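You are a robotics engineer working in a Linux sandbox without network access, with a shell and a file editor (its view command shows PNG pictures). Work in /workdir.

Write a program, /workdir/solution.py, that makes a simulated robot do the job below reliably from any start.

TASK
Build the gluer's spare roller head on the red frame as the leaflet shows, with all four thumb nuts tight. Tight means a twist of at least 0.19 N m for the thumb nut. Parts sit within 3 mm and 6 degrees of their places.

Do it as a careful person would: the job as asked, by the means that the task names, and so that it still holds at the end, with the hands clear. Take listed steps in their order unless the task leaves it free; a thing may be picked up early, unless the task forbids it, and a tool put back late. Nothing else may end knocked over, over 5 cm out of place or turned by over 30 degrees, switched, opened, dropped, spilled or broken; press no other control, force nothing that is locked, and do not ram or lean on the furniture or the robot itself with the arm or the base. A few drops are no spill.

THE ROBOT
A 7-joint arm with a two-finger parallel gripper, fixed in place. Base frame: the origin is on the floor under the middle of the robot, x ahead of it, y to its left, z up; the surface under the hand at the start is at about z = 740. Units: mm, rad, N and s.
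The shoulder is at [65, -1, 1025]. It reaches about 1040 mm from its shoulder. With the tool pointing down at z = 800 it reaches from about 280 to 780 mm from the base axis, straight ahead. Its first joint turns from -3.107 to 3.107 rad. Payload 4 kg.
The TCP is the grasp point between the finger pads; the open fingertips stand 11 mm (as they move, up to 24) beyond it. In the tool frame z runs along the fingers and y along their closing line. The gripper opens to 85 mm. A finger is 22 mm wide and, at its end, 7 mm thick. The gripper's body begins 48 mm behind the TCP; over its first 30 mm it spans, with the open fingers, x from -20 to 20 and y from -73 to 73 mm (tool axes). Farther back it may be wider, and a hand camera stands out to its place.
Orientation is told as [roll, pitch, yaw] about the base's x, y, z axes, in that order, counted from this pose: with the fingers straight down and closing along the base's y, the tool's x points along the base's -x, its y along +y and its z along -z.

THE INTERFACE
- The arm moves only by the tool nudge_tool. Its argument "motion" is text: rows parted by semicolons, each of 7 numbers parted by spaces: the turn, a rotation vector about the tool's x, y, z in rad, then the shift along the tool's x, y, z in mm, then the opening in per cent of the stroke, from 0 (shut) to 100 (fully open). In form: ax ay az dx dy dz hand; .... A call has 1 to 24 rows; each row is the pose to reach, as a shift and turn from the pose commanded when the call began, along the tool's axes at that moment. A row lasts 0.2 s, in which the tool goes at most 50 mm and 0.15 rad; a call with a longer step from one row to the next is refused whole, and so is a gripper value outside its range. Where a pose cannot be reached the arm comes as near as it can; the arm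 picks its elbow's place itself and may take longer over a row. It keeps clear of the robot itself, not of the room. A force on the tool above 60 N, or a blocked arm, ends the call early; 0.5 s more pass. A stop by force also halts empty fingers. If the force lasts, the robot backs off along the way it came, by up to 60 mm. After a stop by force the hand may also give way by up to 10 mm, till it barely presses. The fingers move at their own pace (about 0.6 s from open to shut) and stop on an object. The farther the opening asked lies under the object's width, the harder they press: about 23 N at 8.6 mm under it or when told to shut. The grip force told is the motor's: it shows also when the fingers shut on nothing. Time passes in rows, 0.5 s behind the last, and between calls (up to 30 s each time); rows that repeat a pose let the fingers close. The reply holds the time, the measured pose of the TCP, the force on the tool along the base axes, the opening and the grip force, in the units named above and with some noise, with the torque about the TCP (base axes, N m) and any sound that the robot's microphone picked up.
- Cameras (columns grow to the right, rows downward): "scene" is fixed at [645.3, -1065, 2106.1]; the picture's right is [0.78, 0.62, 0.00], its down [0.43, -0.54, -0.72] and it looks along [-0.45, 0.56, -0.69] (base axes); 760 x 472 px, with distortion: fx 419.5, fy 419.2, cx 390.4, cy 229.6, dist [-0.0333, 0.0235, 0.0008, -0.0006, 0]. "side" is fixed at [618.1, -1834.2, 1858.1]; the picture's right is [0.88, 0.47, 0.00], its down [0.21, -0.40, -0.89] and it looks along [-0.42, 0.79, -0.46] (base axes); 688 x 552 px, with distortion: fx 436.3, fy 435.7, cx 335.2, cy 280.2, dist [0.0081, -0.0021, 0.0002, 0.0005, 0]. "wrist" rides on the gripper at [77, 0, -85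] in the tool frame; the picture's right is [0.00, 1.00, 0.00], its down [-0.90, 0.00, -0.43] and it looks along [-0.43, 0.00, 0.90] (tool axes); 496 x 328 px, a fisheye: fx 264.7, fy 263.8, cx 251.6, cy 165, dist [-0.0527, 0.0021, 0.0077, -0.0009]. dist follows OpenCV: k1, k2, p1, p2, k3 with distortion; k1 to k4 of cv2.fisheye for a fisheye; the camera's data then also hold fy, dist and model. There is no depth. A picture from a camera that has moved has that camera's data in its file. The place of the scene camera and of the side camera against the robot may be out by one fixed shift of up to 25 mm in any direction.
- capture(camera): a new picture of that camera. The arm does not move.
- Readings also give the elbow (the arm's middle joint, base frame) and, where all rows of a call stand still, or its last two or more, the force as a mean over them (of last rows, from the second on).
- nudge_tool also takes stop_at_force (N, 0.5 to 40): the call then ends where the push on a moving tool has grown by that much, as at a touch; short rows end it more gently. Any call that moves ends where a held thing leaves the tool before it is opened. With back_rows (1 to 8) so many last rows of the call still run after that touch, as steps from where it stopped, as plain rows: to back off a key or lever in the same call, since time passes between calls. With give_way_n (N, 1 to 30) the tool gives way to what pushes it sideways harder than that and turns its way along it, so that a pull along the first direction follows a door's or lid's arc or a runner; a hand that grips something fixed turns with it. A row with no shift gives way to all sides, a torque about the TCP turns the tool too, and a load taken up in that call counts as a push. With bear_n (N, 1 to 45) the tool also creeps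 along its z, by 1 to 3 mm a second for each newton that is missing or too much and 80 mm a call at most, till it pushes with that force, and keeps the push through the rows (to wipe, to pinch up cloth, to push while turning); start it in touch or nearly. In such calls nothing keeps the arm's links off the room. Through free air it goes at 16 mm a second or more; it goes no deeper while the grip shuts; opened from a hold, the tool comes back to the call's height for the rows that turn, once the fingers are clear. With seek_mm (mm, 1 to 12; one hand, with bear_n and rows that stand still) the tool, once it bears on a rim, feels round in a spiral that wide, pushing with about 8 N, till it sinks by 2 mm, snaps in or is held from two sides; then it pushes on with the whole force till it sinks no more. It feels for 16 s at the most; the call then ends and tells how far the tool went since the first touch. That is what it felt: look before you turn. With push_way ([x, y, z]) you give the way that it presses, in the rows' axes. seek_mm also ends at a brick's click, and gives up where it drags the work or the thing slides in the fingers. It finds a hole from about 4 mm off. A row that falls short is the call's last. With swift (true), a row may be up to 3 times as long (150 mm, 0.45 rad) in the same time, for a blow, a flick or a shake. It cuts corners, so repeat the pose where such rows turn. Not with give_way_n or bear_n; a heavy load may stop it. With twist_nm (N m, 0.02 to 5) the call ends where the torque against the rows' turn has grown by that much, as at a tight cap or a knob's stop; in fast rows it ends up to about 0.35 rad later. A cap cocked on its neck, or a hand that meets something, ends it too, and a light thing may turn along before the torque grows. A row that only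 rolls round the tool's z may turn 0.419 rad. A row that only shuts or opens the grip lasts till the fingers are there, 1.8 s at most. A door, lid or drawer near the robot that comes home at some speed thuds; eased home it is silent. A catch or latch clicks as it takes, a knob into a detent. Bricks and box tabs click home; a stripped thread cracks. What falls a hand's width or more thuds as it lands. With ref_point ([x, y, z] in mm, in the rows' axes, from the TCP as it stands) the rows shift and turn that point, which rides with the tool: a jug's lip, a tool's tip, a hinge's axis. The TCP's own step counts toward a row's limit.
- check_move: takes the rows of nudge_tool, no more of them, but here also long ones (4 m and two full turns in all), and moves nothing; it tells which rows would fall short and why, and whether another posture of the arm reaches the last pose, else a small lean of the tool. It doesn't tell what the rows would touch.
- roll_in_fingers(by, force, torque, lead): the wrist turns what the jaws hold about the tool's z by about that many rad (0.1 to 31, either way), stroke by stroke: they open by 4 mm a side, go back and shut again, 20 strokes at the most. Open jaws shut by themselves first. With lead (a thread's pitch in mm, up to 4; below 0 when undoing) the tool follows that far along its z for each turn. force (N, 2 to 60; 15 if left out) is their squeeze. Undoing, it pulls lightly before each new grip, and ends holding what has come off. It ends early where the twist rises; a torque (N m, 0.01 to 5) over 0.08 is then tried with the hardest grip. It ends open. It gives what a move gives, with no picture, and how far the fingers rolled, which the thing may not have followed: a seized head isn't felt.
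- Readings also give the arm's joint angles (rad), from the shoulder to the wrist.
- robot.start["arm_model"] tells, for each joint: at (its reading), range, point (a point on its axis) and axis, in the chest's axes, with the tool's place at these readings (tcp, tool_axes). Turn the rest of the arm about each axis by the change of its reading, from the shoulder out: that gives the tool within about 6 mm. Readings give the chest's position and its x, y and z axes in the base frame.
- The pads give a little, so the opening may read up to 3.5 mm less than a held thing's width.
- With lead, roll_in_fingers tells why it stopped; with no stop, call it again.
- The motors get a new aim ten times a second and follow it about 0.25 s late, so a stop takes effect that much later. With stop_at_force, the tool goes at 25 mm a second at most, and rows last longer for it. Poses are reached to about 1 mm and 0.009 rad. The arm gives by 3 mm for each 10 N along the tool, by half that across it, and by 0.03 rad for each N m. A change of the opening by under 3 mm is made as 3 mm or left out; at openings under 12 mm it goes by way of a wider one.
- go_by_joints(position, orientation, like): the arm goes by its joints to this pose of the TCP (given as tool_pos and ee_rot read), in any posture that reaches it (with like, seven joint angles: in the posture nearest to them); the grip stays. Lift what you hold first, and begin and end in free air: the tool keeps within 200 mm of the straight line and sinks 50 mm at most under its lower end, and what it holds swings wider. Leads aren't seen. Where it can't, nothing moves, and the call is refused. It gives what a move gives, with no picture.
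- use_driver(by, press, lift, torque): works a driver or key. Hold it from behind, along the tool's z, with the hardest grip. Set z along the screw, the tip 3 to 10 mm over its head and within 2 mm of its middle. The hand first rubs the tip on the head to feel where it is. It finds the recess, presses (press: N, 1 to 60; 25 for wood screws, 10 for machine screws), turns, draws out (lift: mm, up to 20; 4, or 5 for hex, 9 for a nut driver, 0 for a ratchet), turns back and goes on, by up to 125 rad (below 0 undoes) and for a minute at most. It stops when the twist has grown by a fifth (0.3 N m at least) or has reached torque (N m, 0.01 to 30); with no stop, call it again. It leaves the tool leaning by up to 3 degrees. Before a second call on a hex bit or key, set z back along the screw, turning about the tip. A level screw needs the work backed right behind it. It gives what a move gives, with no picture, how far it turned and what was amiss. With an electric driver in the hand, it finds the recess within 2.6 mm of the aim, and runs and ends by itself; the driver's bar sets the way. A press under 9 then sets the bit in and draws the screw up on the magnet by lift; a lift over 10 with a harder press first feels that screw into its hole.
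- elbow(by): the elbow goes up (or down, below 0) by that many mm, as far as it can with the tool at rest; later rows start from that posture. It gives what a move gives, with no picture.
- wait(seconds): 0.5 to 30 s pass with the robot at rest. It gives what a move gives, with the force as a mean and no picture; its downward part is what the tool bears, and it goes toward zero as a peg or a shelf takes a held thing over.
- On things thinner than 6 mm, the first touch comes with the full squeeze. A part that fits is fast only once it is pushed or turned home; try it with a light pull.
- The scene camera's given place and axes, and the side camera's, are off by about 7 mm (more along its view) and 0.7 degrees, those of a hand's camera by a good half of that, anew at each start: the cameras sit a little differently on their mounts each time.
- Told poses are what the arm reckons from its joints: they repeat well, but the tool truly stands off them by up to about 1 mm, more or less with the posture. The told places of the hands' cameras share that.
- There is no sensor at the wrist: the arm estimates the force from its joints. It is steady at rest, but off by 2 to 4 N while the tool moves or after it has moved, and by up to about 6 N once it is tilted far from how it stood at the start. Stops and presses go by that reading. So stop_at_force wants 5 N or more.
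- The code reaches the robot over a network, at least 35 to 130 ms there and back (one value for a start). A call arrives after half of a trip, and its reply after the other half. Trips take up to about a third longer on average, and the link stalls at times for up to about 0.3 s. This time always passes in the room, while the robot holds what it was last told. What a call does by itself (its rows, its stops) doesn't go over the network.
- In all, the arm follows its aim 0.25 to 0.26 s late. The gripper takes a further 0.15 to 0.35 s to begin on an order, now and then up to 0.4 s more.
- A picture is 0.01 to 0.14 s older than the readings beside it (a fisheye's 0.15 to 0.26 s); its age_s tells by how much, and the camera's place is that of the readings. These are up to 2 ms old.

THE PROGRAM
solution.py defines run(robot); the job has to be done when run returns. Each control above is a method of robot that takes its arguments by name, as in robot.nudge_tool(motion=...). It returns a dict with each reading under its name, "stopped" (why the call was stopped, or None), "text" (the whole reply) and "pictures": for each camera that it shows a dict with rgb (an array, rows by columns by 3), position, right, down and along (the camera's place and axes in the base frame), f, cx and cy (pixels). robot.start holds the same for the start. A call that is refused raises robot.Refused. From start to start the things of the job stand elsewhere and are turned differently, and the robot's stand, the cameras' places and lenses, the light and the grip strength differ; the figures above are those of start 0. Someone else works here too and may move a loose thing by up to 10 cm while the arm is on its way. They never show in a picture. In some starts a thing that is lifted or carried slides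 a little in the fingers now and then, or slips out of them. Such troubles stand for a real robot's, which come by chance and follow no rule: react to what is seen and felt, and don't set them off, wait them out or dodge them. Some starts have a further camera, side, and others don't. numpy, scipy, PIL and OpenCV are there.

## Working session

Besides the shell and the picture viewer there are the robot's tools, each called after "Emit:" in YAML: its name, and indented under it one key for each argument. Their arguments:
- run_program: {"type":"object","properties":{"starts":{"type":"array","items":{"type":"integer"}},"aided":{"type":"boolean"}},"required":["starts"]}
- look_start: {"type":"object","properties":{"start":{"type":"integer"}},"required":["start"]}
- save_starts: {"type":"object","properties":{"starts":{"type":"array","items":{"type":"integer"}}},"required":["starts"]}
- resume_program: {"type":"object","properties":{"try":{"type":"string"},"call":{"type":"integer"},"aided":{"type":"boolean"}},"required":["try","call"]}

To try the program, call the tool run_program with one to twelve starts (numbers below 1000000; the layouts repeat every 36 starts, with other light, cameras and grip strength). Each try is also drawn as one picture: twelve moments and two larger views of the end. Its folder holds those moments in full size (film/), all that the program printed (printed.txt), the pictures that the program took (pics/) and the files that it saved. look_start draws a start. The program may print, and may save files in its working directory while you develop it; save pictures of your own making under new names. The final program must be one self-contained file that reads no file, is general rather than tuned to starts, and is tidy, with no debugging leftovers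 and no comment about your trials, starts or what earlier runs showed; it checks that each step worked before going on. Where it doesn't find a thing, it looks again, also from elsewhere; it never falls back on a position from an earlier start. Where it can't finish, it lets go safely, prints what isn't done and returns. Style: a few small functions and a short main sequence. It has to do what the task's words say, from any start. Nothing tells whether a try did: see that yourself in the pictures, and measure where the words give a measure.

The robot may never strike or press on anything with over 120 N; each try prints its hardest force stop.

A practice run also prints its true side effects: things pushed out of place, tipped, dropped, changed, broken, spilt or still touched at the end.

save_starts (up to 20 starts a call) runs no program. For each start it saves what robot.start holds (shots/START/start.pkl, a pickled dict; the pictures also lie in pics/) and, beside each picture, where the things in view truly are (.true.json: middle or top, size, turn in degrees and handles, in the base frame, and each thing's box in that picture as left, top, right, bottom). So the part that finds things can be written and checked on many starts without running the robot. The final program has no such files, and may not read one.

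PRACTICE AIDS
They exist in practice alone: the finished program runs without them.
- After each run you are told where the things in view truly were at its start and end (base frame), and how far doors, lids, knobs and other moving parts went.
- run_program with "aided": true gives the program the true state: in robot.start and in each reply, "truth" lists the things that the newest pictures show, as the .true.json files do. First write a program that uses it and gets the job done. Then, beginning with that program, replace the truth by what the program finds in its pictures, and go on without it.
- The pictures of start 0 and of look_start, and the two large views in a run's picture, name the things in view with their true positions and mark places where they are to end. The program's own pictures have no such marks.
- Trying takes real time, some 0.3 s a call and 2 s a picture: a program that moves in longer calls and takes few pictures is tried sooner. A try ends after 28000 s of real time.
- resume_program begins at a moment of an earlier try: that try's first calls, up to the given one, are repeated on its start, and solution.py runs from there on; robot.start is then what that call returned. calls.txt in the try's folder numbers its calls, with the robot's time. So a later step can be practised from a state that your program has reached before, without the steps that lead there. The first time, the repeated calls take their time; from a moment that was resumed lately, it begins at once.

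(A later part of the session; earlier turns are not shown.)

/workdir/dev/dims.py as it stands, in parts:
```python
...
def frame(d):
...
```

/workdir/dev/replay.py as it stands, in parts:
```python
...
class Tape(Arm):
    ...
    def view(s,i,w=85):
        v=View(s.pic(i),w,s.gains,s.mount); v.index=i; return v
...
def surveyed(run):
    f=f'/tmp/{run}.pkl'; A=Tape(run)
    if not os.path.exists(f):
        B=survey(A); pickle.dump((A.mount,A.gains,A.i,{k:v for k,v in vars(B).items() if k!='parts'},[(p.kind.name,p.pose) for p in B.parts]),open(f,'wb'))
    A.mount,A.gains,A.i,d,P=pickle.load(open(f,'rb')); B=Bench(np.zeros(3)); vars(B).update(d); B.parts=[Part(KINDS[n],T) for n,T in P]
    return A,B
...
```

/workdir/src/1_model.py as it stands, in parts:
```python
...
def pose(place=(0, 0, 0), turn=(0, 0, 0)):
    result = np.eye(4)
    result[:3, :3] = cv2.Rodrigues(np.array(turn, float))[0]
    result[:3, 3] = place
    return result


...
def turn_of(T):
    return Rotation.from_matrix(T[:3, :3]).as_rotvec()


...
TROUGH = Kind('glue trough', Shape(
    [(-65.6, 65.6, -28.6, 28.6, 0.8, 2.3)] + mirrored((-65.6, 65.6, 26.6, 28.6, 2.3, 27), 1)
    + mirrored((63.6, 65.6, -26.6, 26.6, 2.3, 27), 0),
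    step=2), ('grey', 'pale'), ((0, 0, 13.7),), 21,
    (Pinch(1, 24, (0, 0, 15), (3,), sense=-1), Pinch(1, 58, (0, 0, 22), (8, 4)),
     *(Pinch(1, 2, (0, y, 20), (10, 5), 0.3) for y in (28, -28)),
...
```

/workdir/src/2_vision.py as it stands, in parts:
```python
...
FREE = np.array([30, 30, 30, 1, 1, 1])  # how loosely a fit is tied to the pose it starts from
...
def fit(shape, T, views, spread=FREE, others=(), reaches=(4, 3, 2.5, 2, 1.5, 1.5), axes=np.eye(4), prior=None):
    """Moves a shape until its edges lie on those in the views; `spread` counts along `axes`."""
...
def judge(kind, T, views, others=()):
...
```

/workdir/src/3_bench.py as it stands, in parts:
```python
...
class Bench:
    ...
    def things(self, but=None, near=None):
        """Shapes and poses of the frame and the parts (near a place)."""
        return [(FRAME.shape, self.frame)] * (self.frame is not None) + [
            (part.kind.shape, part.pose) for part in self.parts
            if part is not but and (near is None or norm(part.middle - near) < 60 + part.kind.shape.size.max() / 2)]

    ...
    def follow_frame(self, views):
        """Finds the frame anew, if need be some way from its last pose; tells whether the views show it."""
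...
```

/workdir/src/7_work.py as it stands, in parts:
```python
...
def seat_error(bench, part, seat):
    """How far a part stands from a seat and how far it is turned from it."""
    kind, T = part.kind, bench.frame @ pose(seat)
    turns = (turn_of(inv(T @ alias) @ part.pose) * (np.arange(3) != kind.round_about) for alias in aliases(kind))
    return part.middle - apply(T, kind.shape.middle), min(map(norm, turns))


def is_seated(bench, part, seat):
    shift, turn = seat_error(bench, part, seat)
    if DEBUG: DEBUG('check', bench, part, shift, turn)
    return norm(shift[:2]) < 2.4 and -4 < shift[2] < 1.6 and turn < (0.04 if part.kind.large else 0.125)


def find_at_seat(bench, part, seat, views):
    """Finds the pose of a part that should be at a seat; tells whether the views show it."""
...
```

View /workdir/pics/a.png

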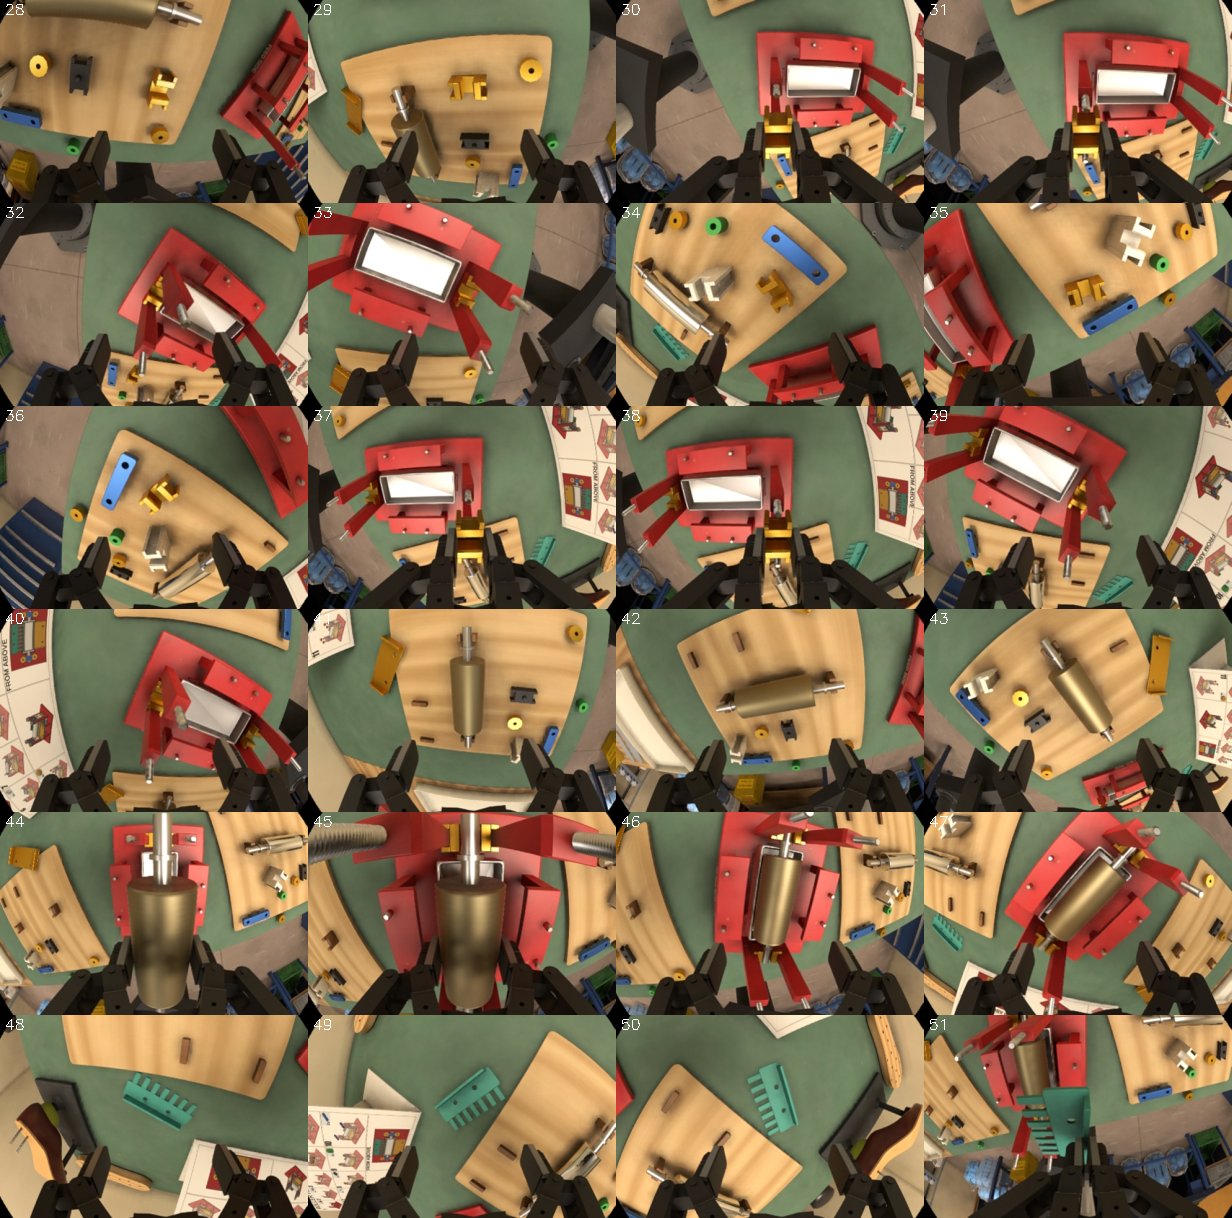

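```bash
cd /workdir && cat src/1_model.py src/2_vision.py
```

```text
"""Builds the gluer's spare roller head on the red frame, in the order of the leaflet.

Models of the parts are fitted to the hand camera's pictures. Lengths are in mm, angles in rad,
and a pose is a 4 x 4 matrix in the base frame.
"""
from dataclasses import dataclass
from functools import lru_cache
from itertools import product

import cv2
import numpy as np
from numpy.linalg import inv, norm
from scipy.ndimage import maximum_filter
from scipy.spatial.transform import Rotation

X, Y, Z = np.eye(3)
TABLE, BOARD = 740.0, 749.0
STUD_TOP = 166.0  # above the frame's foot
THREAD = 6.5      # how far above its seat a nut's thread takes
SHOULDER = np.array([60.0, 0.0, 1025.0])


class Trouble(Exception):
    """A step did not work out."""


# ---------------------------------------------------------------- geometry

def pose(place=(0, 0, 0), turn=(0, 0, 0)):
    result = np.eye(4)
    result[:3, :3] = cv2.Rodrigues(np.array(turn, float))[0]
    result[:3, 3] = place
    return result


def put_at(T, place):
    return pose(place - T[:3, 3]) @ T


def apply(T, points):
    return np.asarray(points, float) @ T[:3, :3].T + T[:3, 3]


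def turn_of(T):
    return Rotation.from_matrix(T[:3, :3]).as_rotvec()


def levelled(T, middle):
    """The pose, turned about a point of its own so that its steepest axis stands plumb."""
    axis, pivot = T[:3, abs(T[2, :3]).argmax()], pose(apply(T, middle))
    return pivot @ pose(turn=np.cross(axis * np.sign(axis[2]), Z)) @ inv(pivot) @ T


def angle(a, b):
    return np.arctan2(norm(np.cross(a, b)), np.dot(a, b))


def wrap(a):
    return (a + np.pi) % (2 * np.pi) - np.pi


def around(count):
    return np.arange(count) * 2 * np.pi / count


def spaced(low, high, step):
    """The middles of equal pieces, about a step long, from low to high."""
    count = max(1, round((high - low) / step))
    return low + (np.arange(count) + 0.5) * (high - low) / count


def lattice(*axes):
    return np.stack(np.meshgrid(*axes, indexing='ij'), -1).reshape(-1, len(axes)).astype(float)


def mirrored(box, *axes):
    boxes = [tuple(box)]
    for axis in axes:
        boxes += [tuple(-v if i // 2 == axis else v for i, v in enumerate(b)) for b in boxes]
    return boxes


def on_rod(rod, height, heading, scale=1.0):
    axis, u, v, radius = rod[:4]
    rows = np.broadcast_arrays(height, u + scale * radius * np.cos(heading), v + scale * radius * np.sin(heading))
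    return np.array([rows[(i - axis) % 3].ravel() for i in range(3)]).T


class Shape:
    """Boxes (x0, x1, y0, y1, z0, z1), and rods and holes (axis, u, v, radius, from, to)."""

    def __init__(self, boxes=(), rods=(), holes=(), step=1.5, grain=1.4):
        corners = np.array(boxes, float).reshape(-1, 3, 2)
        self.low, self.high, self.rods, self.step = corners.min(2), corners.max(2), rods, step
        edges = [*self.box_edges(), *self.rims([*rods, *holes])]
        self.edges, self.tangents = (np.vstack(part) for part in zip(*edges))
        self.skin = np.vstack(list(self.faces(grain)))
        self.pieces = [lattice(*box) for box in corners]
        self.pieces += [on_rod(rod, np.array(rod[4:])[:, None], around(16)) for rod in rods]
        self.middle = (self.skin.min(0) + self.skin.max(0)) / 2
        self.size = np.ptp(self.skin, axis=0)

    def box_edges(self):
        for (low, high), axis in product(zip(self.low, self.high), range(3)):
            points = lattice(*[spaced(low[i], high[i], self.step) if i == axis else (low[i], high[i])
                               for i in range(3)])
            along, u, v = np.roll(np.eye(3), -axis, 0)
            filled = sum(self.contains(points + 0.1 * (i * u + j * v)) for i, j in product((1, -1), repeat=2))
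            points = points[filled % 2 == 1]
            yield points, np.tile(along, (len(points), 1))

    def rims(self, rods):
        for rod in rods:
            heading = around(max(12, round(2 * np.pi * rod[3] / self.step)))
            for height in rod[4:]:
                yield on_rod(rod, height, heading), on_rod((rod[0], 0, 0, 1), 0, heading + np.pi / 2)

    def faces(self, grain):
        def span(low, high):
            return np.linspace(low, high, int((high - low) / grain) + 2)
        for (low, high), axis in product(zip(self.low, self.high), range(3)):
            yield lattice(*[(low[i], high[i]) if i == axis else span(low[i], high[i]) for i in range(3)])
        for rod in self.rods:
            heading = around(int(2 * np.pi * rod[3] / grain) + 4)
            yield on_rod(rod, span(*rod[4:])[:, None], heading)
            for height in rod[4:]:
                yield on_rod(rod, height, heading, span(0, rod[3])[:, None] / rod[3])

    def bottom(self, T):
        return apply(T, self.edges)[:, 2].min()

    def contains(self, points, margin=0.0):
        inside = ((points[:, None] > self.low - margin) & (points[:, None] < self.high + margin)).all(2).any(1)
        for axis, u, v, radius, low, high in self.rods:
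            h, a, b = np.roll(points, -axis, 1).T
            inside |= (np.hypot(a - u, b - v) < radius + margin) & (h > low - margin) & (h < high + margin)
        return inside

    def hides(self, eye, points, shrink=0.15):
        """For each point: does the shape lie between it and the eye?"""
        starts = np.float32(points.T)
        rays = np.float32(eye)[:, None] - starts + np.float32(1e-4)
        a, b = ((np.float32(side.T)[:, :, None] - starts[:, None]) / rays[:, None]
                for side in (self.low + shrink, self.high - shrink))
        hidden = (np.minimum(a, b).max(0, initial=0) < np.maximum(a, b).min(0, initial=1)).any(0)
        for axis, u, v, radius, low, high in self.rods:
            order = [axis, (axis + 1) % 3, (axis + 2) % 3]
            (h, p, q), (dh, dp, dq) = starts[order] - [[0], [u], [v]], rays[order]
            square = dp * dp + dq * dq
            nearest = -(p * dp + q * dq) / square
            half = np.sqrt(np.maximum(nearest ** 2 - (p * p + q * q - (radius - shrink) ** 2) / square, 0))
            a, b = (low + shrink - h) / dh, (high - shrink - h) / dh
            hidden |= (np.maximum(np.maximum(nearest - half, 0), np.minimum(a, b))
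                       < np.minimum(np.minimum(nearest + half, 1), np.maximum(a, b)))
        return hidden

    def outline(self, eye, most):
        """Points and tangents of the edges that an eye sees, and the length that each stands for."""
        points, tangents = [self.edges], [self.tangents]
        for rod in self.rods:
            u, v = eye[(rod[0] + 1) % 3] - rod[1], eye[(rod[0] + 2) % 3] - rod[2]
            grazing = np.arctan2(v, u) + np.array([[1], [-1]]) * np.arccos(min(1, rod[3] / np.hypot(u, v)))
            points.append(on_rod(rod, spaced(*rod[4:], self.step), grazing))
            tangents.append(0 * points[-1] + (X, Y, Z)[rod[0]])
        points, tangents = np.vstack(points), np.vstack(tangents)
        share = min(1, most / len(points))
        chosen = np.flatnonzero(np.arange(len(points)) * 0.618034 % 1 < share)
        chosen = chosen[~self.hides(eye, points[chosen])]
        return points[chosen], tangents[chosen], self.step / share


# ---------------------------------------------------------------- the gripper and the parts

def fingertip(width):
    """How far the fingertips stand beyond the TCP."""
    return np.sqrt(57.5 ** 2 - (width / 2 - 5.5) ** 2) - 33


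@lru_cache
def gripper(width):
    tip, half = fingertip(width), width / 2
    finger = [(-11, 11, half, half + 7.2, tip - 38, tip), (-13.5, 13.5, half + 5, half + 15, tip - 38, tip - 5.5),
              (-20, 20, max(half - 5, 9), half + 25, -66, tip - 38),
              (-14, 14, half + 9, 63 + width / 7, -100, tip - 48)]
    body = [(-12.5, 12.5, -45, 45, -100, -48), (66, 95, -13, 13, -125, -84), (30, 95, -20, 20, -125, -103),
            (0, 82, -48, 48, -168, -145)]
    return Shape([box for link in finger for box in mirrored(link, 1)] + body,
                 [(2, 0, 0, 39, -146, -98), (2, 0, 0, 47, -230, -146)], step=50, grain=3)


@lru_cache
def fingers(width):
    """What of the gripper can stand in the camera's way."""
    tip, half = fingertip(width), width / 2
    return Shape(mirrored((-12, 12, half - 0.5, half + 8.5, tip - 38, tip + 1), 1)
                 + mirrored((-10, 10, half, half + 16, tip - 38, tip - 5), 1)
                 + mirrored((-21, 21, half - 1, half + 38, -100, tip - 37), 1)
                 + [(-21, 21, -45, 45, -100, -47)], step=50, grain=5)


def bearing_block(height, notch):
    return Shape([(-10.4, 10.4, -14.5, 14.5, 0, notch)] + mirrored((6.6, 10.4, 14.5, 20.5, 0, height), 0, 1)
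                 + mirrored((-10.4, 10.4, 6.4, 14.5, notch, height - 2), 1)
                 + mirrored((-10.4, 10.4, 7.9, 14.5, height - 2, height), 1))


def roller(radius):
    ends = [(6, 55, 100), (6, -100, -55), (8.5, 71, 74), (8.5, -74, -71)]
    return Shape(rods=[(0, 0, 0, *rod) for rod in [(radius, -55, 55), *ends]], step=2)


def uprights(radius, low, high, xs, ys):
    return [(2, x, y, radius, low, high) for x, y in product(xs, ys)]


# Hue (degrees), saturation and brightness ranges, in pictures balanced on the boards' wood.
COLOURS = dict(
    red=(-12, 12, 0.42, 1, 0.15, 9), mat=(68, 150, 0.11, 0.33, 0.15, 9), wood=(28, 41, 0.33, 0.61, 0.4, 9),
    brass=(32, 70, 0.63, 1, 0.2, 9), glare=(0, 90, 0, 1, 4, 9), green=(100, 140, 0.36, 1, 0.15, 9),
    teal=(145, 185, 0.3, 1, 0.15, 9), blue=(185, 235, 0.25, 1, 0.3, 9), black=(-60, 65, 0, 0.3, 0, 0.46),
    grey=(-60, 68, 0, 0.3, 0.36, 9), pale=(-60, 300, 0, 0.09, 0.2, 9), olive=(36, 50, 0.25, 0.63, 0.2, 0.72))


@dataclass(eq=False)
class Pinch:
    """A way to hold a part."""
    axis: int            # the part's axis along which the fingers close
    width: float
    middle: tuple        # the point between the pads
    depths: tuple        # how far the fingertips may reach past it, the best first
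    cost: float = 0.0
    sense: int = 1       # -1: the fingers spread inside the part


@dataclass(eq=False)
class Kind:
    name: str
    shape: Shape
    colours: tuple
    seats: tuple = ()          # where such parts belong, in the frame's axes
    entry: float = 0.0         # the height in the frame at which its guides take it
    pinches: tuple = ()
    slide: float = 0.0         # how far it may be left to slide down its guides
    round_about: int = None    # the axis about which any turn leaves it the same
    same_turned: tuple = (2,)  # the axes about which half a turn leaves it the same
    plain: float = 1.0         # the share of its outline that is not lost in reflections

    @property
    def large(self):
        return self.shape.size.max() > 60


def towers(z, ys=(0,)):
    return tuple((x, y, z) for x, y in product((85.2, -85.2), ys))


def block_pinches(height, depths):
    return Pinch(0, 20.8, (0, 0, height), depths), Pinch(1, 41, (0, 0, height), (7, 3, -2), 0.5)


FRAME = Kind('frame', Shape(
    [(-115, 115, -80, 80, 0, 12.5)]
    + mirrored((79.3, 91, 15.1, 35, 12.5, 139.5), 0, 1) + mirrored((79.3, 91, 17.6, 35, 139.5, 142.5), 0, 1)
    + mirrored((79.3, 91, -15.1, 15.1, 12.5, 40), 0)
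    + mirrored((-50, 50, 41.6, 72, 65, 71), 1) + mirrored((39.5, 49.5, 52, 70, 12.5, 65), 0, 1)
    + mirrored((67, 70, -14.5, 14.5, 12.5, 20.4), 0) + mirrored((37, 53, 30.1, 33.1, 12.5, 20.4), 0, 1),
    uprights(3, 142.5, 166, (85.2, -85.2), (26, -26))
    + uprights(2.5, 71, 80.4, (32, -32), (-63.2,)) + uprights(2.5, 71, 80.4, (20, -20), (63.2,)),
    step=2), ('red',), same_turned=())
TROUGH = Kind('glue trough', Shape(
    [(-65.6, 65.6, -28.6, 28.6, 0.8, 2.3)] + mirrored((-65.6, 65.6, 26.6, 28.6, 2.3, 27), 1)
    + mirrored((63.6, 65.6, -26.6, 26.6, 2.3, 27), 0),
    step=2), ('grey', 'pale'), ((0, 0, 13.7),), 21,
    (Pinch(1, 24, (0, 0, 15), (3,), sense=-1), Pinch(1, 58, (0, 0, 22), (8, 4)),
     *(Pinch(1, 2, (0, y, 20), (10, 5), 0.3) for y in (28, -28)),
     *(Pinch(0, 2, (x, 0, 15), (8, 3), 0.6) for x in (65, -65))))
SHORT = Kind('short bearing block', bearing_block(22, 7), ('brass', 'glare'), towers(40), 142.5,
             block_pinches(14, (5, 2, -1)), slide=28)
RIBBED = Kind('ribbed glue roller', roller(23.4), ('olive',), ((0, 0, 53),), 71,
              (Pinch(1, 46.8, (0, 0, 0), (7,)),), slide=20, round_about=0, plain=0.9)
COMB = Kind('stripper comb', Shape(
    [(-55, 55, -5, 25, 0, 3), (-55, 55, 21, 25, 3, 15)]
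    + [(x - 3.75, x + 3.75, -25, -5, 0, 3) for x in range(-45, 46, 15)],
    holes=uprights(3.4, 0, 3, (20, -20), (12,)), step=2), ('teal',), ((0, 51.2, 71),), 80.4,
    tuple(Pinch(1, 4, (x, 23, 10), (5, 2, -1), abs(x) / 60) for x in (0, 36, -36)), slide=3, same_turned=())
PLATE = Kind('feed plate', Shape(
    [(-55, 55, -25, 25, 0, 2.8)] + mirrored((51.3, 55, -21.7, 21.7, 2.8, 14.2), 0),
    holes=uprights(3.5, 0, 2.8, (32, -32), (-12,)), step=2), ('brass', 'glare'), ((0, -51.2, 71),), 80.4,
    (*(Pinch(0, 4, (x, y, 10), (5, 2, -1), abs(y) / 30) for x in (53, -53) for y in (0, -7)),
     *(Pinch(1, 44, (x, 0, 9), (4, 1), 0.8) for x in (51, -51))), slide=3, same_turned=())
TALL = Kind('tall bearing block', bearing_block(48, 32), ('grey', 'pale'), towers(62), 142.5,
            block_pinches(30, (7, 2, -4)))
CHROME = Kind('chrome roller', roller(18), ('grey', 'pale'), ((0, 0, 100),), 119,
              (Pinch(1, 36, (0, 0, 0), (8,)),), slide=2, round_about=0, plain=0.8)
KEEPER = Kind('keeper block', Shape(
    [(-10.4, 10.4, -14.5, 14.5, 0, 14)] + mirrored((6.6, 10.4, 14.5, 20.5, 0, 14), 0, 1),
    [(2, 0, 0, 3.4, 14, 20)]), ('black', 'pale'), towers(110), 142.5, block_pinches(8, (5, 2, -1)))
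BUFFER = Kind('green buffer', Shape(rods=[(2, 0, 0, 10, 0, 18)], holes=[(2, 0, 0, 3.8, 0, 18)]), ('green',),
              towers(124), 130, (Pinch(0, 20, (0, 0, 9), (5, 2, -2)),), round_about=2, same_turned=(0,))
BAR = Kind('bridge bar', Shape([(-9, 9, -37, 37, 0, 10)], holes=uprights(3.7, 0, 10, (0,), (26, -26))), ('blue',),
           towers(142.5), 166, (Pinch(0, 18, (0, 0, 5), (4, 1)), Pinch(1, 74, (0, 0, 5), (3, 0), 1)),
           same_turned=(0, 1, 2))
NUT = Kind('thumb nut', Shape(rods=[(2, 0, 0, 12.1, 5, 15), (2, 0, 0, 6, 0, 5)], holes=[(2, 0, 0, 2.6, 0, 15)]),
           ('brass', 'glare'), towers(152.5, (26, -26)), 166, (Pinch(0, 24.2, (0, 0, 10), (5, 2, -1)),),
           round_about=2, same_turned=())
REST = Shape([(-5, 5, -13, 13, 0, 28)])
LEAFLET = (TROUGH, SHORT, RIBBED, COMB, PLATE, TALL, CHROME, KEEPER, BUFFER, BAR, NUT)


# ---------------------------------------------------------------- pictures

CAMERA = pose((77, 0, -85), (0, -0.446, 0)) @ pose(turn=Z * np.pi / 2)
FREE = np.array([30, 30, 30, 1, 1, 1])  # how loosely a fit is tied to the pose it starts from
LEVEL = np.array([30, 30, 30, 1e-4, 1e-4, 1])
STANDING = np.array([30, 30, 0.15, 1e-4, 1e-4, 1])
FIXED = np.array([0.2, 0.2, 0.2, 1e-4, 1e-4, 1e-4])


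def to_hsv(rgb):
    hsv = cv2.cvtColor(rgb.astype(np.float32) / 255, cv2.COLOR_RGB2HSV)
    hsv[..., 0] = (hsv[..., 0] + 60) % 360 - 60
    return hsv


def within(hsv, ranges):
< truncated lines 326-334 >
...* gains), ranges)]
        if len(pixels) > 2000:
            gains = usual / np.median(pixels, 0)
    return gains


def balanced_hsv(image, gains):
    """Hue, saturation and brightness, with a clipped red restored and glare set apart."""
    rgb = image * gains
    rgb[..., 0] = np.maximum(rgb[..., 0], (image[..., 0] > 248) * 1.27 * rgb[..., 1])
    hsv = to_hsv(rgb)
    hsv[image[..., 1] > 243] = (60, 0, 5)
    return hsv


def edge_maps(image):
    """How much of an edge lies at or next to each pixel, for eight directions."""
    image = cv2.GaussianBlur(image, (0, 0), 0.7)
    du, dv = (cv2.Sobel(image, cv2.CV_32F, *order) / 8 for order in ((1, 0), (0, 1)))
    uu, uv, vv = (du * du).sum(2), (du * dv).sum(2), (dv * dv).sum(2)
    maps = (((uu - vv) * np.cos(a) + 2 * uv * np.sin(a)) / (uu + vv + 50) for a in around(8))
    return np.uint8([255 * cv2.GaussianBlur(m.clip(0).astype(np.float32) ** 2, (0, 0), 1) for m in maps])


class View:
    """A picture of the hand camera, whose error of mounting is `mount`."""

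    def __init__(self, picture, width, gains, mount):
        self.lens, self.fingers = picture, fingers(round(width))
        told = pose(picture['position'])
        told[:3, :3] = Rotation.from_matrix(np.array([picture[k] for k in ('right', 'down', 'along')]).T).as_matrix()
        self.tool = told @ inv(CAMERA)
        self.remount(mount)
        self.image = cv2.GaussianBlur(picture['rgb'].astype(np.float32), (0, 0), 0.5)
        hsv = balanced_hsv(cv2.GaussianBlur(self.image, (0, 0), 0.6), gains)
        self.colours = np.uint16(sum(within(hsv, ranges) << bit for bit, ranges in enumerate(COLOURS.values())))
        self.edges = edge_maps(self.image)
        rows, columns = self.image.shape[:2]
        self.field = cv2.circle(np.zeros((rows, columns), np.uint8), (columns // 2, rows // 2), 262, 1, -1)
        self.field[:4] = self.field[-4:] = self.field[:, :4] = self.field[:, -4:] = 0

    def remount(self, mount):
        self.camera = self.tool @ CAMERA @ mount
        self.eye = self.camera[:3, 3]

    def mask(self, colours):
        return np.float32(self.colours & sum(1 << list(COLOURS).index(colour) for colour in colours) > 0)

    def project(self, points):
        local, lens = (points - self.eye) @ self.camera[:3, :3], self.lens
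        off = np.hypot(local[..., 0], local[..., 1]) + 1e-9
        theta = np.minimum(np.arctan2(off, local[..., 2]), 1.4)
        (k1, k2, k3, k4), t = lens['dist'][:4], theta * theta
        scale = theta * (1 + t * (k1 + t * (k2 + t * (k3 + t * k4)))) / off
        return local[..., :2] * scale[..., None] * (lens['f'], lens['fy']) + (lens['cx'], lens['cy'])

    def in_the_way(self, place, radius, others=()):
        """Those of the fingers and the other things that may hide something near a place."""
        sight, found = place - self.eye, []
        for shape, T in [(self.fingers, self.tool), *others]:
            offset = apply(T, shape.middle) - self.eye
            along = np.clip(offset @ sight / (sight @ sight), 0, 1)
            if norm(offset - along * sight) < norm(shape.size) / 2 + along * radius:
                found.append((shape, inv(T)))
        return found

    def sees(self, points, others=()):
        seen = lookup(self.field, self.project(points)) > 0
        if seen.any():
            for shape, back in self.in_the_way(points.mean(0), norm(np.ptp(points, axis=0)), others):
                seen[seen] = ~shape.hides(apply(back, self.eye), apply(back, points[seen]), 0)
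        return seen

    def outline(self, shape, T, most=3000):
        """The edge points that face the camera: place, pixel, normal, pixels per mm of shift, length in pixels."""
        points, tangents, step = shape.outline((self.eye - T[:3, 3]) @ T[:3, :3], most)
        points = apply(T, points)
        uv = self.project(points[:, None] + 0.1 * np.eye(4, 3))
        slope = (uv[:, :3] - uv[:, 3:]) * 10
        along = np.einsum('ni,nij->nj', tangents @ T[:3, :3].T, slope)
        length = np.hypot(*along.T) + 1e-9
        return points, uv[:, 3], along[:, ::-1] * [-1, 1] / length[:, None], slope, length * step

    def visible(self, shape, T, others):
        outline = self.outline(shape, T)
        seen = self.sees(outline[0], others)
        return [column[seen] for column in outline]

    def nearest_edges(self, uv, normal, reach):
        """How far along each normal the nearest edge lies, and how clear it is (0 to 1)."""
        steps = np.arange(-round(2 * reach) - 2, round(2 * reach) + 3) / 2
        line = uv[:, None] + steps[:, None] * normal[:, None]
        left, middle, right = (sample(self.image, line + k * (normal[:, None, ::-1] * [1, -1])) for k in (-1, 0, 1))
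        profile = (left + middle + right) / 3
        rise = norm(profile[:, 2:] - profile[:, :-2], axis=2)
        a, b, c, steps = rise[:, :-2], rise[:, 1:-1], rise[:, 2:], steps[2:-2]
        peaks = ((b >= a) & (b > c)) * b / (b + 12) * np.exp(-1.4 * (steps / reach) ** 2)
        rows, best = np.arange(len(uv)), peaks.argmax(1)
        a, b, c = a[rows, best], b[rows, best], c[rows, best]
        offset = steps[best] + 0.25 * ((a - c) / np.minimum(a - 2 * b + c, -1e-6)).clip(-1, 1)
        slant = norm(left - right, axis=2)[rows, best + 2] / 2
        contrast = (profile[rows, best + 2].max(1) / 12).clip(4, 12)
        return offset, (peaks[rows, best] > 0) * ((b - 2 - 1.5 * slant) / contrast).clip(0, 1)

    def covered(self, things):
        """The pixels that things (shape, pose) take up."""
        mask = np.zeros(self.image.shape[:2], np.uint8)
        for shape, T in things:
            for piece in shape.pieces:
                corners = (self.project(apply(T, piece)) * 8).astype(np.int32)
                cv2.fillConvexPoly(mask, cv2.convexHull(corners), 1, shift=3)
        return mask

    def clear_of(self, things):
        """The pixels that show neither the fingers nor the things."""
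        return np.float32(self.field > cv2.dilate(self.covered([(self.fingers, self.tool), *things]), disc(2)))


def disc(radius):
    return cv2.getStructuringElement(cv2.MORPH_ELLIPSE, (2 * radius + 1,) * 2)


def lookup(image, uv):
    u, v = (uv + 0.5).astype(int).T
    return image[v.clip(0, image.shape[0] - 1), u.clip(0, image.shape[1] - 1)]


def sample(image, uv):
    uv = uv.astype(np.float32)
    return cv2.remap(image, uv[..., 0], uv[..., 1], cv2.INTER_LINEAR, borderMode=cv2.BORDER_REPLICATE)


def edge_terms(view, shape, T, others, reach):
    """Edge points, their pixels per mm across the edge, their misses in pixels and their weights."""
    points, uv, normal, slope, length = view.visible(shape, T, others)
    if not len(points):
        return points, points, length, length
    miss, clear = view.nearest_edges(uv, normal, reach)
    return points, np.einsum('nij,nj->ni', slope, normal), miss, clear * np.minimum(length / 2, 1)


def solve(rows, miss, weight, reach, offset, spread):
    """The robust least-squares step, for unknowns that stand `offset` from where they are expected."""
    step, tie = np.zeros(len(spread)), 1 / np.asarray(spread, float) ** 2
    for _ in range(5):
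        w = weight / (1 + ((miss - rows @ step) / (0.3 * reach)) ** 2) ** 1.5
        step = np.linalg.solve(rows.T @ (rows * w[:, None]) + np.diag(tie), rows.T @ (w * miss) - tie * offset)
    return step


def motion_rows(points, across, T):
    return np.c_[across, np.cross(points - T[:3, 3], across)].reshape(-1, 2, 3) @ T[:3, :3]


def fit(shape, T, views, spread=FREE, others=(), reaches=(4, 3, 2.5, 2, 1.5, 1.5), axes=np.eye(4), prior=None):
    """Moves a shape until its edges lie on those in the views; `spread` counts along `axes`."""
    start = put_at(axes, apply(T if prior is None else prior, shape.middle))
    held = inv(start) @ (T if prior is None else prior)
    anchor = T @ inv(held)
    for reach in reaches:
        terms = [edge_terms(view, shape, anchor @ held, others, reach) for view in views]
        points, across, miss, weight = (np.concatenate(part) for part in zip(*terms))
        moved = inv(start) @ anchor
        step = solve(motion_rows(points, across, anchor).reshape(-1, 6), miss, weight, reach,
                     np.r_[moved[:3, 3], turn_of(moved)], spread)
        anchor = anchor @ pose(step[:3], step[3:])
    return anchor @ held


def calibrate(frame, views):
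    """Fits the frame's pose and the camera's error of mounting together."""
    mount = np.eye(4)
    for reach in (10, 8, 6, 5, 4, 3, 2.5, 2, 1.5, 1.5):
        rows, misses, weights = [], [], []
        for view in views:
            view.remount(mount)
            points, across, miss, weight = edge_terms(view, FRAME.shape, frame, (), reach)
            rows.append(np.c_[motion_rows(points, across, frame), -motion_rows(points, across, view.camera)])
            misses.append(miss)
            weights.append(weight)
        rows = np.vstack(rows)
        step = solve(np.c_[rows[:, :, :3].reshape(-1, 6), rows[:, :, 3:].reshape(-1, 6)], np.concatenate(misses),
                     np.concatenate(weights), reach, 0, [9, 9, 1e-3, 1e-5, 1e-5, 0.1, 5, 5, 5, 0.02, 0.02, 0.02])
        frame, mount = frame @ pose(step[:3], step[3:6]), mount @ pose(step[6:9], step[9:])
    for view in views:
        view.remount(mount)
    return frame, mount


@dataclass(eq=False)
class Sighting:
    """A pose for a part, and how well the pictures bear it out."""
    pose: np.ndarray
    edges: float    # the share of its visible edges that were found
    fill: float     # the share of its area that has its colour
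    length: float   # the visible edges, in pixels
    spill: float    # the area around it that has its colour, as a share of its own
    bare: float     # the share of its area that looks like the bench

    @property
    def worth(self):
        """For choosing between poses of one part."""
        return self.length * (self.edges - 0.25 - 0.5 * self.spill - 0.5 * self.bare)

    @property
    def merit(self):
        """For telling whether the part is there at all."""
        return (self.edges + 0.3 * min(self.fill, 0.5) - 0.5 * self.spill - 0.05) * self.length / (self.length + 30)


def judge(kind, T, views, others=()):
    found, length, area, filled, spilt, bare = 0, 1e-9, 1e-9, 0, 0, 0
    for view in views:
        _, uv, normal, _, lengths = view.visible(kind.shape, T, others)
        if len(uv):
            miss, clear = view.nearest_edges(uv, normal, 1.5)
            found, length = found + lengths @ (clear * np.exp(-(miss / 0.9) ** 2)), length + lengths.sum()
            body, clear, colour = view.covered([(kind.shape, T)]), view.clear_of(others), view.mask(kind.colours)
            area, filled = area + (body * clear).sum(), filled + (body * clear * colour).sum()
            spilt += ((cv2.dilate(body, disc(5)) - body) * clear * colour).sum()
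            bare += (body * clear * (1 - colour) * view.mask(('mat', 'wood'))).sum()
    return Sighting(T, found / length / kind.plain, filled / area, length, spilt / area, bare / area)


def best_of(kind, poses, views, others=()):
    return max((judge(kind, T, views, others) for T in poses), key=lambda sighting: sighting.worth)


def level_if_likely(kind, sighting, views, others):
    """Most things lie level, so a level pose wins unless it fits clearly worse."""
    level = fit(kind.shape, levelled(sighting.pose, kind.shape.middle), views, LEVEL, others)
    level = judge(kind, level, views, others)
    return level if level.edges > sighting.edges - 0.06 else sighting


def search(kind, views, poses, shifts, others=(), keep=6):
    """The most promising of the poses, each moved by the best of the shifts."""
    shape, moves = kind.shape, np.float32(np.c_[shifts, np.ones(len(shifts))])
    inner = shape.skin[np.arange(60) * 7919 % len(shape.skin)] * 0.85 + shape.middle * 0.15
    scores, counts = np.zeros((len(poses), len(shifts))), np.full(len(poses), 30.0)
    for view in views:
        distance = norm(apply(poses[0], shape.middle) - view.eye)
        in_front = [(other, T) for other, T in others if norm(apply(T, other.middle) - view.eye) < distance]
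        clear = view.clear_of(()) * (1 - view.covered(in_front))
        maps = np.concatenate([view.edges, 128 * view.mask(kind.colours)[None]]) * (clear / 255)
        for i, T in enumerate(poses):
            _, uv, normal, slope, _ = view.outline(shape, T, 200)
            fill = view.project(apply(T, inner[:len(uv) // 2]))
            layers = np.r_[np.round(np.arctan2(normal[:, 1], normal[:, 0]) * 8 / np.pi) % 8, np.full(len(fill), 8)]
            terms = np.float32(np.concatenate([np.r_[slope, slope[:len(fill)]], np.r_[uv, fill][:, None] + 0.5], 1))
            u, v = (np.int32(moves @ terms[..., k].T) for k in (0, 1))
            scores[i] += maps.take(u + v * clear.shape[1] + np.int32(layers * clear.size), mode='clip').sum(1)
            counts[i] += 0.3 * len(uv) + 0.7 * lookup(clear, uv).sum()
    order = np.argsort(-scores.max(1) / counts)[:keep]
    return [pose(shifts[scores[i].argmax()]) @ poses[i] for i in order]


@lru_cache
def ways_to_lie(kind, tipped):
    """Poses on the plane z = 0, about the z axis: upright and a little tilted, or tipped over."""
    shape, ways = kind.shape, {}
    tilts = (0.3, np.pi / 2, np.pi) if tipped else (0, 0.14)
    if not kind.large:
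        tilts = (0.85, np.pi / 2, 2.3, 2.8, np.pi) if tipped else (0, 0.35)
    spread, lopsided = np.cov(shape.edges.T), shape.edges.mean(0) + shape.skin.mean(0) - 2 * shape.middle
    for tilt, side, yaw in product(tilts, around(4), around(60 if kind.large else 20)):
        T = pose(turn=Z * yaw) @ pose(turn=Y * tilt) @ pose(turn=Z * side) @ pose(-shape.middle)
        look = np.r_[(T[:3, :3] @ spread @ T[:3, :3].T).ravel(), T[:3, :3] @ lopsided * 10]
        ways.setdefault(tuple(np.round(look + 0.123)), pose(-Z * shape.bottom(T)) @ T)
    return list(ways.values())


def candidates(kind, place, views, others, tipped, keep=6):
    """Fitted poses for a part of this kind that lies about this place."""
    span = np.arange(-6, 7) * 3 if kind.large else np.arange(-4, 5) * 2.5
    aloft = place[2] - kind.shape.size[2] / 2 > BOARD + 10
    poses = [pose((*place[:2], place[2] - apply(T, kind.shape.middle)[2] - 5 if aloft else TABLE)) @ T
             for T in ways_to_lie(kind, tipped)]
    shifts = lattice(span, span, (0, 9, 18) if kind.large else (0, 4.5, 9))
    return [fit(kind.shape, T, views, others=others) for T in search(kind, views, poses, shifts, others, keep)]


def neighbours(kind, T, views, others):
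    """Fitted poses that are easily taken for this one."""
    middle = pose(kind.shape.middle)
    moves = [pose(axis * by) for axis, by in product((X, Y, Z), (-10, -5, 5, 10))]
    moves += [middle @ pose(turn=axis * by) @ inv(middle)
              for axis, by in product((X, Y, Z), (-1.57, -0.4, 0.4, 1.57, 3.14))]
    return [fit(kind.shape, T @ move, views, others=others, reaches=(6, 4, 3, 2.5, 2, 1.5, 1.5)) for move in moves]
```

```bash
cd /workdir/dev && cat > t57.py <<'E'
from replay import *
run=sys.argv[1]
A,B=surveyed(run); print(A.i)
p=[p for p in B.parts if p.kind is TROUGH][0]; seat=TROUGH.seats[0]
for idx in eval(sys.argv[2]):
    V=[A.view(i) for i in idx]
    p.pose=B.frame@pose(seat)
    print(idx,B.follow_frame(V),B.frame[:3,3])
    T=B.frame@pose(seat); others=B.things(p)
    raised = [T @ pose(Z * 4, tilt) for tilt in (0 * X, 0.1 * X, -0.1 * X, 0.05 * Y, -0.05 * Y)]
    fits=[fit(TROUGH.shape, g, V, FREE, others, (6, 4, 3, 2, 1.5, 1.5)) for g in (T,*raised)]
    for f in fits:
        f=judge(TROUGH,f,V,others); p.pose=f.pose; s,t=seat_error(B,p,seat); print('    ',s@B.frame[:3,:3],(turn_of(inv(T)@f.pose)*100),'%.2f %.2f %.0f %.1f'%(f.edges,f.fill,f.length,f.worth))
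    p.pose=T
    print('  ',find_at_seat(B,p,seat,V),seat_error(B,p,seat),is_seated(B,p,seat))
E
time python t57.py 044_start368 "[(25,26),(32,33),(39,40),(25,26,32,33,39,40)]"
```

```text
16
(25, 26) True [519.9  331.88 739.85]
     [-0.07  0.5   2.  ] [-4.37 -0.89 -0.11] 0.65 0.00 2678 1078.2
     [-0.17  0.5   1.99] [-4.29 -0.59 -0.08] 0.66 0.00 2678 1088.0
     [-0.15  0.49  2.07] [-4.21 -0.51 -0.05] 0.65 0.00 2677 1072.8
     [-0.02  0.62  2.99] [-13.43  -0.61   2.  ] 0.50 0.00 2695 679.7
     [0.7  0.48 1.9 ] [-4.21  1.19  0.08] 0.65 0.00 2626 1056.8
     [-0.16  0.5   1.98] [-4.3  -0.66 -0.09] 0.66 0.00 2678 1084.7
   True (array([ 0.37, -0.37,  1.99]), np.float64(0.04327951128653533)) False
(32, 33) True [519.92 332.02 739.91]
     [-0.2   0.09  2.62] [-10.47  -0.88  -0.16] 0.73 0.00 2050 976.9
     [-0.2   0.15  2.6 ] [-9.93 -0.9  -0.15] 0.73 0.00 2050 984.7
     [-0.38 -1.09  3.98] [-4.78 -2.66 -0.22] 0.51 0.00 2212 582.2
     [-0.19  0.07  2.64] [-10.69  -0.86  -0.16] 0.73 0.00 2050 979.1
     [-0.2   0.11  2.61] [-10.26  -0.9   -0.16] 0.73 0.00 2050 989.5
     [-0.2   0.11  2.62] [-10.33  -0.9   -0.16] 0.73 0.00 2050 979.2
   True (array([ 0.23, -0.02,  2.61]), np.float64(0.10305219343749103)) False
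(39, 40) True [519.59 331.77 739.83]
     [-0.57 -0.18  2.63] [-12.14  -0.35  -0.42] 0.73 0.00 1957 935.3
     [-0.57 -0.18  2.63] [-12.14  -0.35  -0.42] 0.73 0.00 1957 936.9
     [-0.68 -0.81  4.35] [-11.66   1.9    0.55] 0.61 0.00 1987 725.2
     [-0.57 -0.18  2.63] [-12.14  -0.34  -0.42] 0.73 0.00 1957 935.8
     [ 1.45 -0.18  2.61] [-12.16  -0.01  -0.33] 0.68 0.00 1959 847.8
     [-0.57 -0.18  2.63] [-12.14  -0.35  -0.42] 0.73 0.00 1957 935.4
   True (array([0.43, 0.41, 2.63]), np.float64(0.12149237112724699)) False
(25, 26, 32, 33, 39, 40) True [519.76 331.88 739.81]
     [-0.38 -0.27  3.01] [-13.31  -0.41  -0.24] 0.71 0.00 6707 3083.6
     [-0.38 -0.27  3.01] [-13.32  -0.4   -0.23] 0.71 0.00 6707 3083.3
     [-0.33 -1.52  3.62] [-7.74 -0.22 -0.44] 0.49 0.00 6698 1614.4
     [-0.38 -0.27  3.02] [-13.34  -0.4   -0.23] 0.71 0.00 6707 3085.4
     [-0.38 -0.27  3.02] [-13.33  -0.4   -0.23] 0.71 0.00 6707 3085.9
     [-0.38 -0.27  3.01] [-13.3   -0.42  -0.24] 0.71 0.00 6707 3077.7
   True (array([0.22, 0.41, 3.02]), np.float64(0.1333781456213266)) False
real	0m55.274s
user	0m55.122s
sys	0m0.510s
```

```bash
cd /workdir && cat src/5_look.py; nproc
```

```text
# ---------------------------------------------------------------- looking

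VARIETY = np.random.default_rng(0)  # so that a second look is not the same as the first


def vantages(bench, target, distance, slant, count, others, taken):
    """Tool poses that show a point past the others: from different sides, about `slant` off the vertical."""
    relief, azimuth = Relief(bench, 15), np.arctan2(*(target - SHOULDER)[1::-1])
    sides = around(8) + VARIETY.uniform(-0.4, 0.4)
    leans = [(0, 0)] + [(r * np.cos(a), r * np.sin(a)) for r in (0.22, 0.45, 0.7, 0.95) for a in sides]
    sight = apply(CAMERA, (0, -0.1, 1)) - CAMERA[:3, 3]
    options = list(product(leans, np.linspace(-2.6, 2.6, 9), (1, 1.25, 1.6)))
    tools = np.array([pose(target) @ orientation(azimuth, lean, twist) @ pose(-CAMERA[:3, 3] - sight * distance * more)
                      for lean, twist, more in options])
    lines = tools[:, :3, :3] @ sight / norm(sight)
    costs = 0.4 * strain(tools, reserve=2) + abs(np.arccos(-lines[:, 2]) - slant) + [more for _, _, more in options]
    costs += (340 - posture(tools)[0]).clip(0) / 100  # near its base the arm's elbow swings aside
    chosen, used = [], [(target - view.eye) / norm(target - view.eye) for view in taken]
    while len(chosen) < count:
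        apart = np.arccos((lines @ np.reshape(used, (-1, 3)).T).clip(-1, 1)).min(1, initial=0.75)
        best = np.argmin(costs - 1.6 * apart)
        if costs[best] == np.inf:
            break
        costs[best], eye = np.inf, apply(tools[best], CAMERA[:3, 3])
        spot = target + lattice((-8, 8), (-8, 8), (4,))
        if (relief.gap(apply(tools[best], gripper(OPEN).skin)) > 12
                and not any(shape.hides(apply(inv(T), eye), apply(inv(T), spot)).sum() > 1 for shape, T in others)):
            chosen.append(tools[best])
            used.append(lines[best])
    return chosen


def look_at(arm, bench, target, distance, slant, count, part=None, taken=()):
    """Views of a place; if it is that of a part, from where nothing hides it."""
    tools = vantages(bench, target, distance, slant, count, bench.things(part, target), taken) if part else []
    tools += vantages(bench, target, distance, slant, count - len(tools), (), taken) if len(tools) < 2 else []
    if not tools and count > 1:
        raise Trouble('there is no place to look from')
    views, relief = [], Relief(bench, 25)
    while tools:
        nearest = np.argmin([abs(bearings(tool)[5] - bearings(arm.tool)[5]) for tool in tools])
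        arm.travel(tools.pop(nearest), relief)
        views.append(arm.photograph())
    return views


def overview(arm, azimuth):
    """A picture from high over the bench."""
    bench = Bench(arm.tool[:3, 3])
    bench.ground += 230
    arm.travel(tool_at(azimuth, 330, 1075, 0, -0.45, 0), Relief(bench, 1))
    return arm.photograph()


def spot_frame(bench, views):
    """The frame's pose where the views show the most red, or None."""
    red = cv2.GaussianBlur(bench.overhead(views, FRAME.colours, TABLE + 15, ()), (0, 0), 45 / CELL)
    if red.max() < 0.5:
        return None
    place = bench.cells.reshape(-1, 3)[red.argmax()] + Z * TABLE
    span = np.arange(-14, 15) * 3
    poses = search(FRAME, views, [pose(place, Z * yaw) for yaw in around(72)], lattice(span, span, (0,)), keep=4)
    best = best_of(FRAME, [fit(FRAME.shape, T, views, LEVEL, reaches=(6, 5, 4, 3)) for T in poses], views)
    return standing(best.pose) if best.fill > 0.7 else None


def tour(arm, bench, spread=0.7):
    """Views of the boards, aimed this share of the way from their middles to their corners."""
    boards = sorted(bench.boards, key=lambda corners: norm(corners.mean(0) - arm.tool[:3, 3]))
    targets = [spread * corner + (1 - spread) * corners.mean(0) for corners in boards for corner in corners]
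    return [view for target in targets for view in look_at(arm, bench, target, 290, 0.1, 1)]


def look_at_frame(arm, bench):
    return look_at(arm, bench, bench.frame[:3, 3] + Z * 60, 260, 0.3, 4)


def survey(arm):
    """Finds the frame, calibrates the camera on it, charts the bench and finds the parts."""
    views, start = [], bearings(arm.tool)[0]
    arm.unwind()
    for azimuth in sorted(np.arange(-5, 6) * 0.4, key=lambda a: abs(a - 0.5 * start)):
        views = [overview(arm, azimuth), *views[:2]]
        frame = spot_frame(Bench(views[0].eye), views) if len(views) > 1 else None
        if frame is not None:
            break
    else:
        raise Trouble('the red frame is not to be seen')
    bench = Bench(frame[:3, 3])
    bench.frame = frame
    azimuth = np.arctan2(*(frame[:3, 3] - SHOULDER)[1::-1])
    views += [overview(arm, azimuth + side) for side in (0.6, -0.6)]
    bench.chart(views)
    close = look_at_frame(arm, bench)
    bench.frame, arm.mount = calibrate(frame, views + close)
    bench.frame = best_of(FRAME, [bench.frame, bench.frame @ pose(turn=Z * np.pi)], close).pose
    views += close + tour(arm, bench)
    bench.frame, arm.mount = calibrate(bench.frame, views)
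    bench.chart(views)
    bench.discover(views)
    bench.chart_rests()
    return bench


def look_again(arm, bench, kind, place):
    """Updates the loose parts: about a place, and farther afield while one of this kind is missing."""
    def complete(views, levels):
        bench.forget(views)
        bench.discover(views, levels)
        if DEBUG: DEBUG('again', bench, views)
        return not bench.missing(kind)
    low, high = np.arange(BOARD, 790, 7), np.arange(BOARD, 900, 7)
    views = look_at(arm, bench, np.r_[place[:2], BOARD], 280, 0.35, 3)
    if not complete(views, low):
        close = look_at_frame(arm, bench) + look_at(arm, bench, bench.frame[:3, 3] + Z * 70, 260, 0.8, 5)
        bench.follow_frame(close)
        if not complete(close, high):
            views += close + tour(arm, bench)
            if not complete(views, low):
                complete(views + tour(arm, bench, 1.2), low)
2
```

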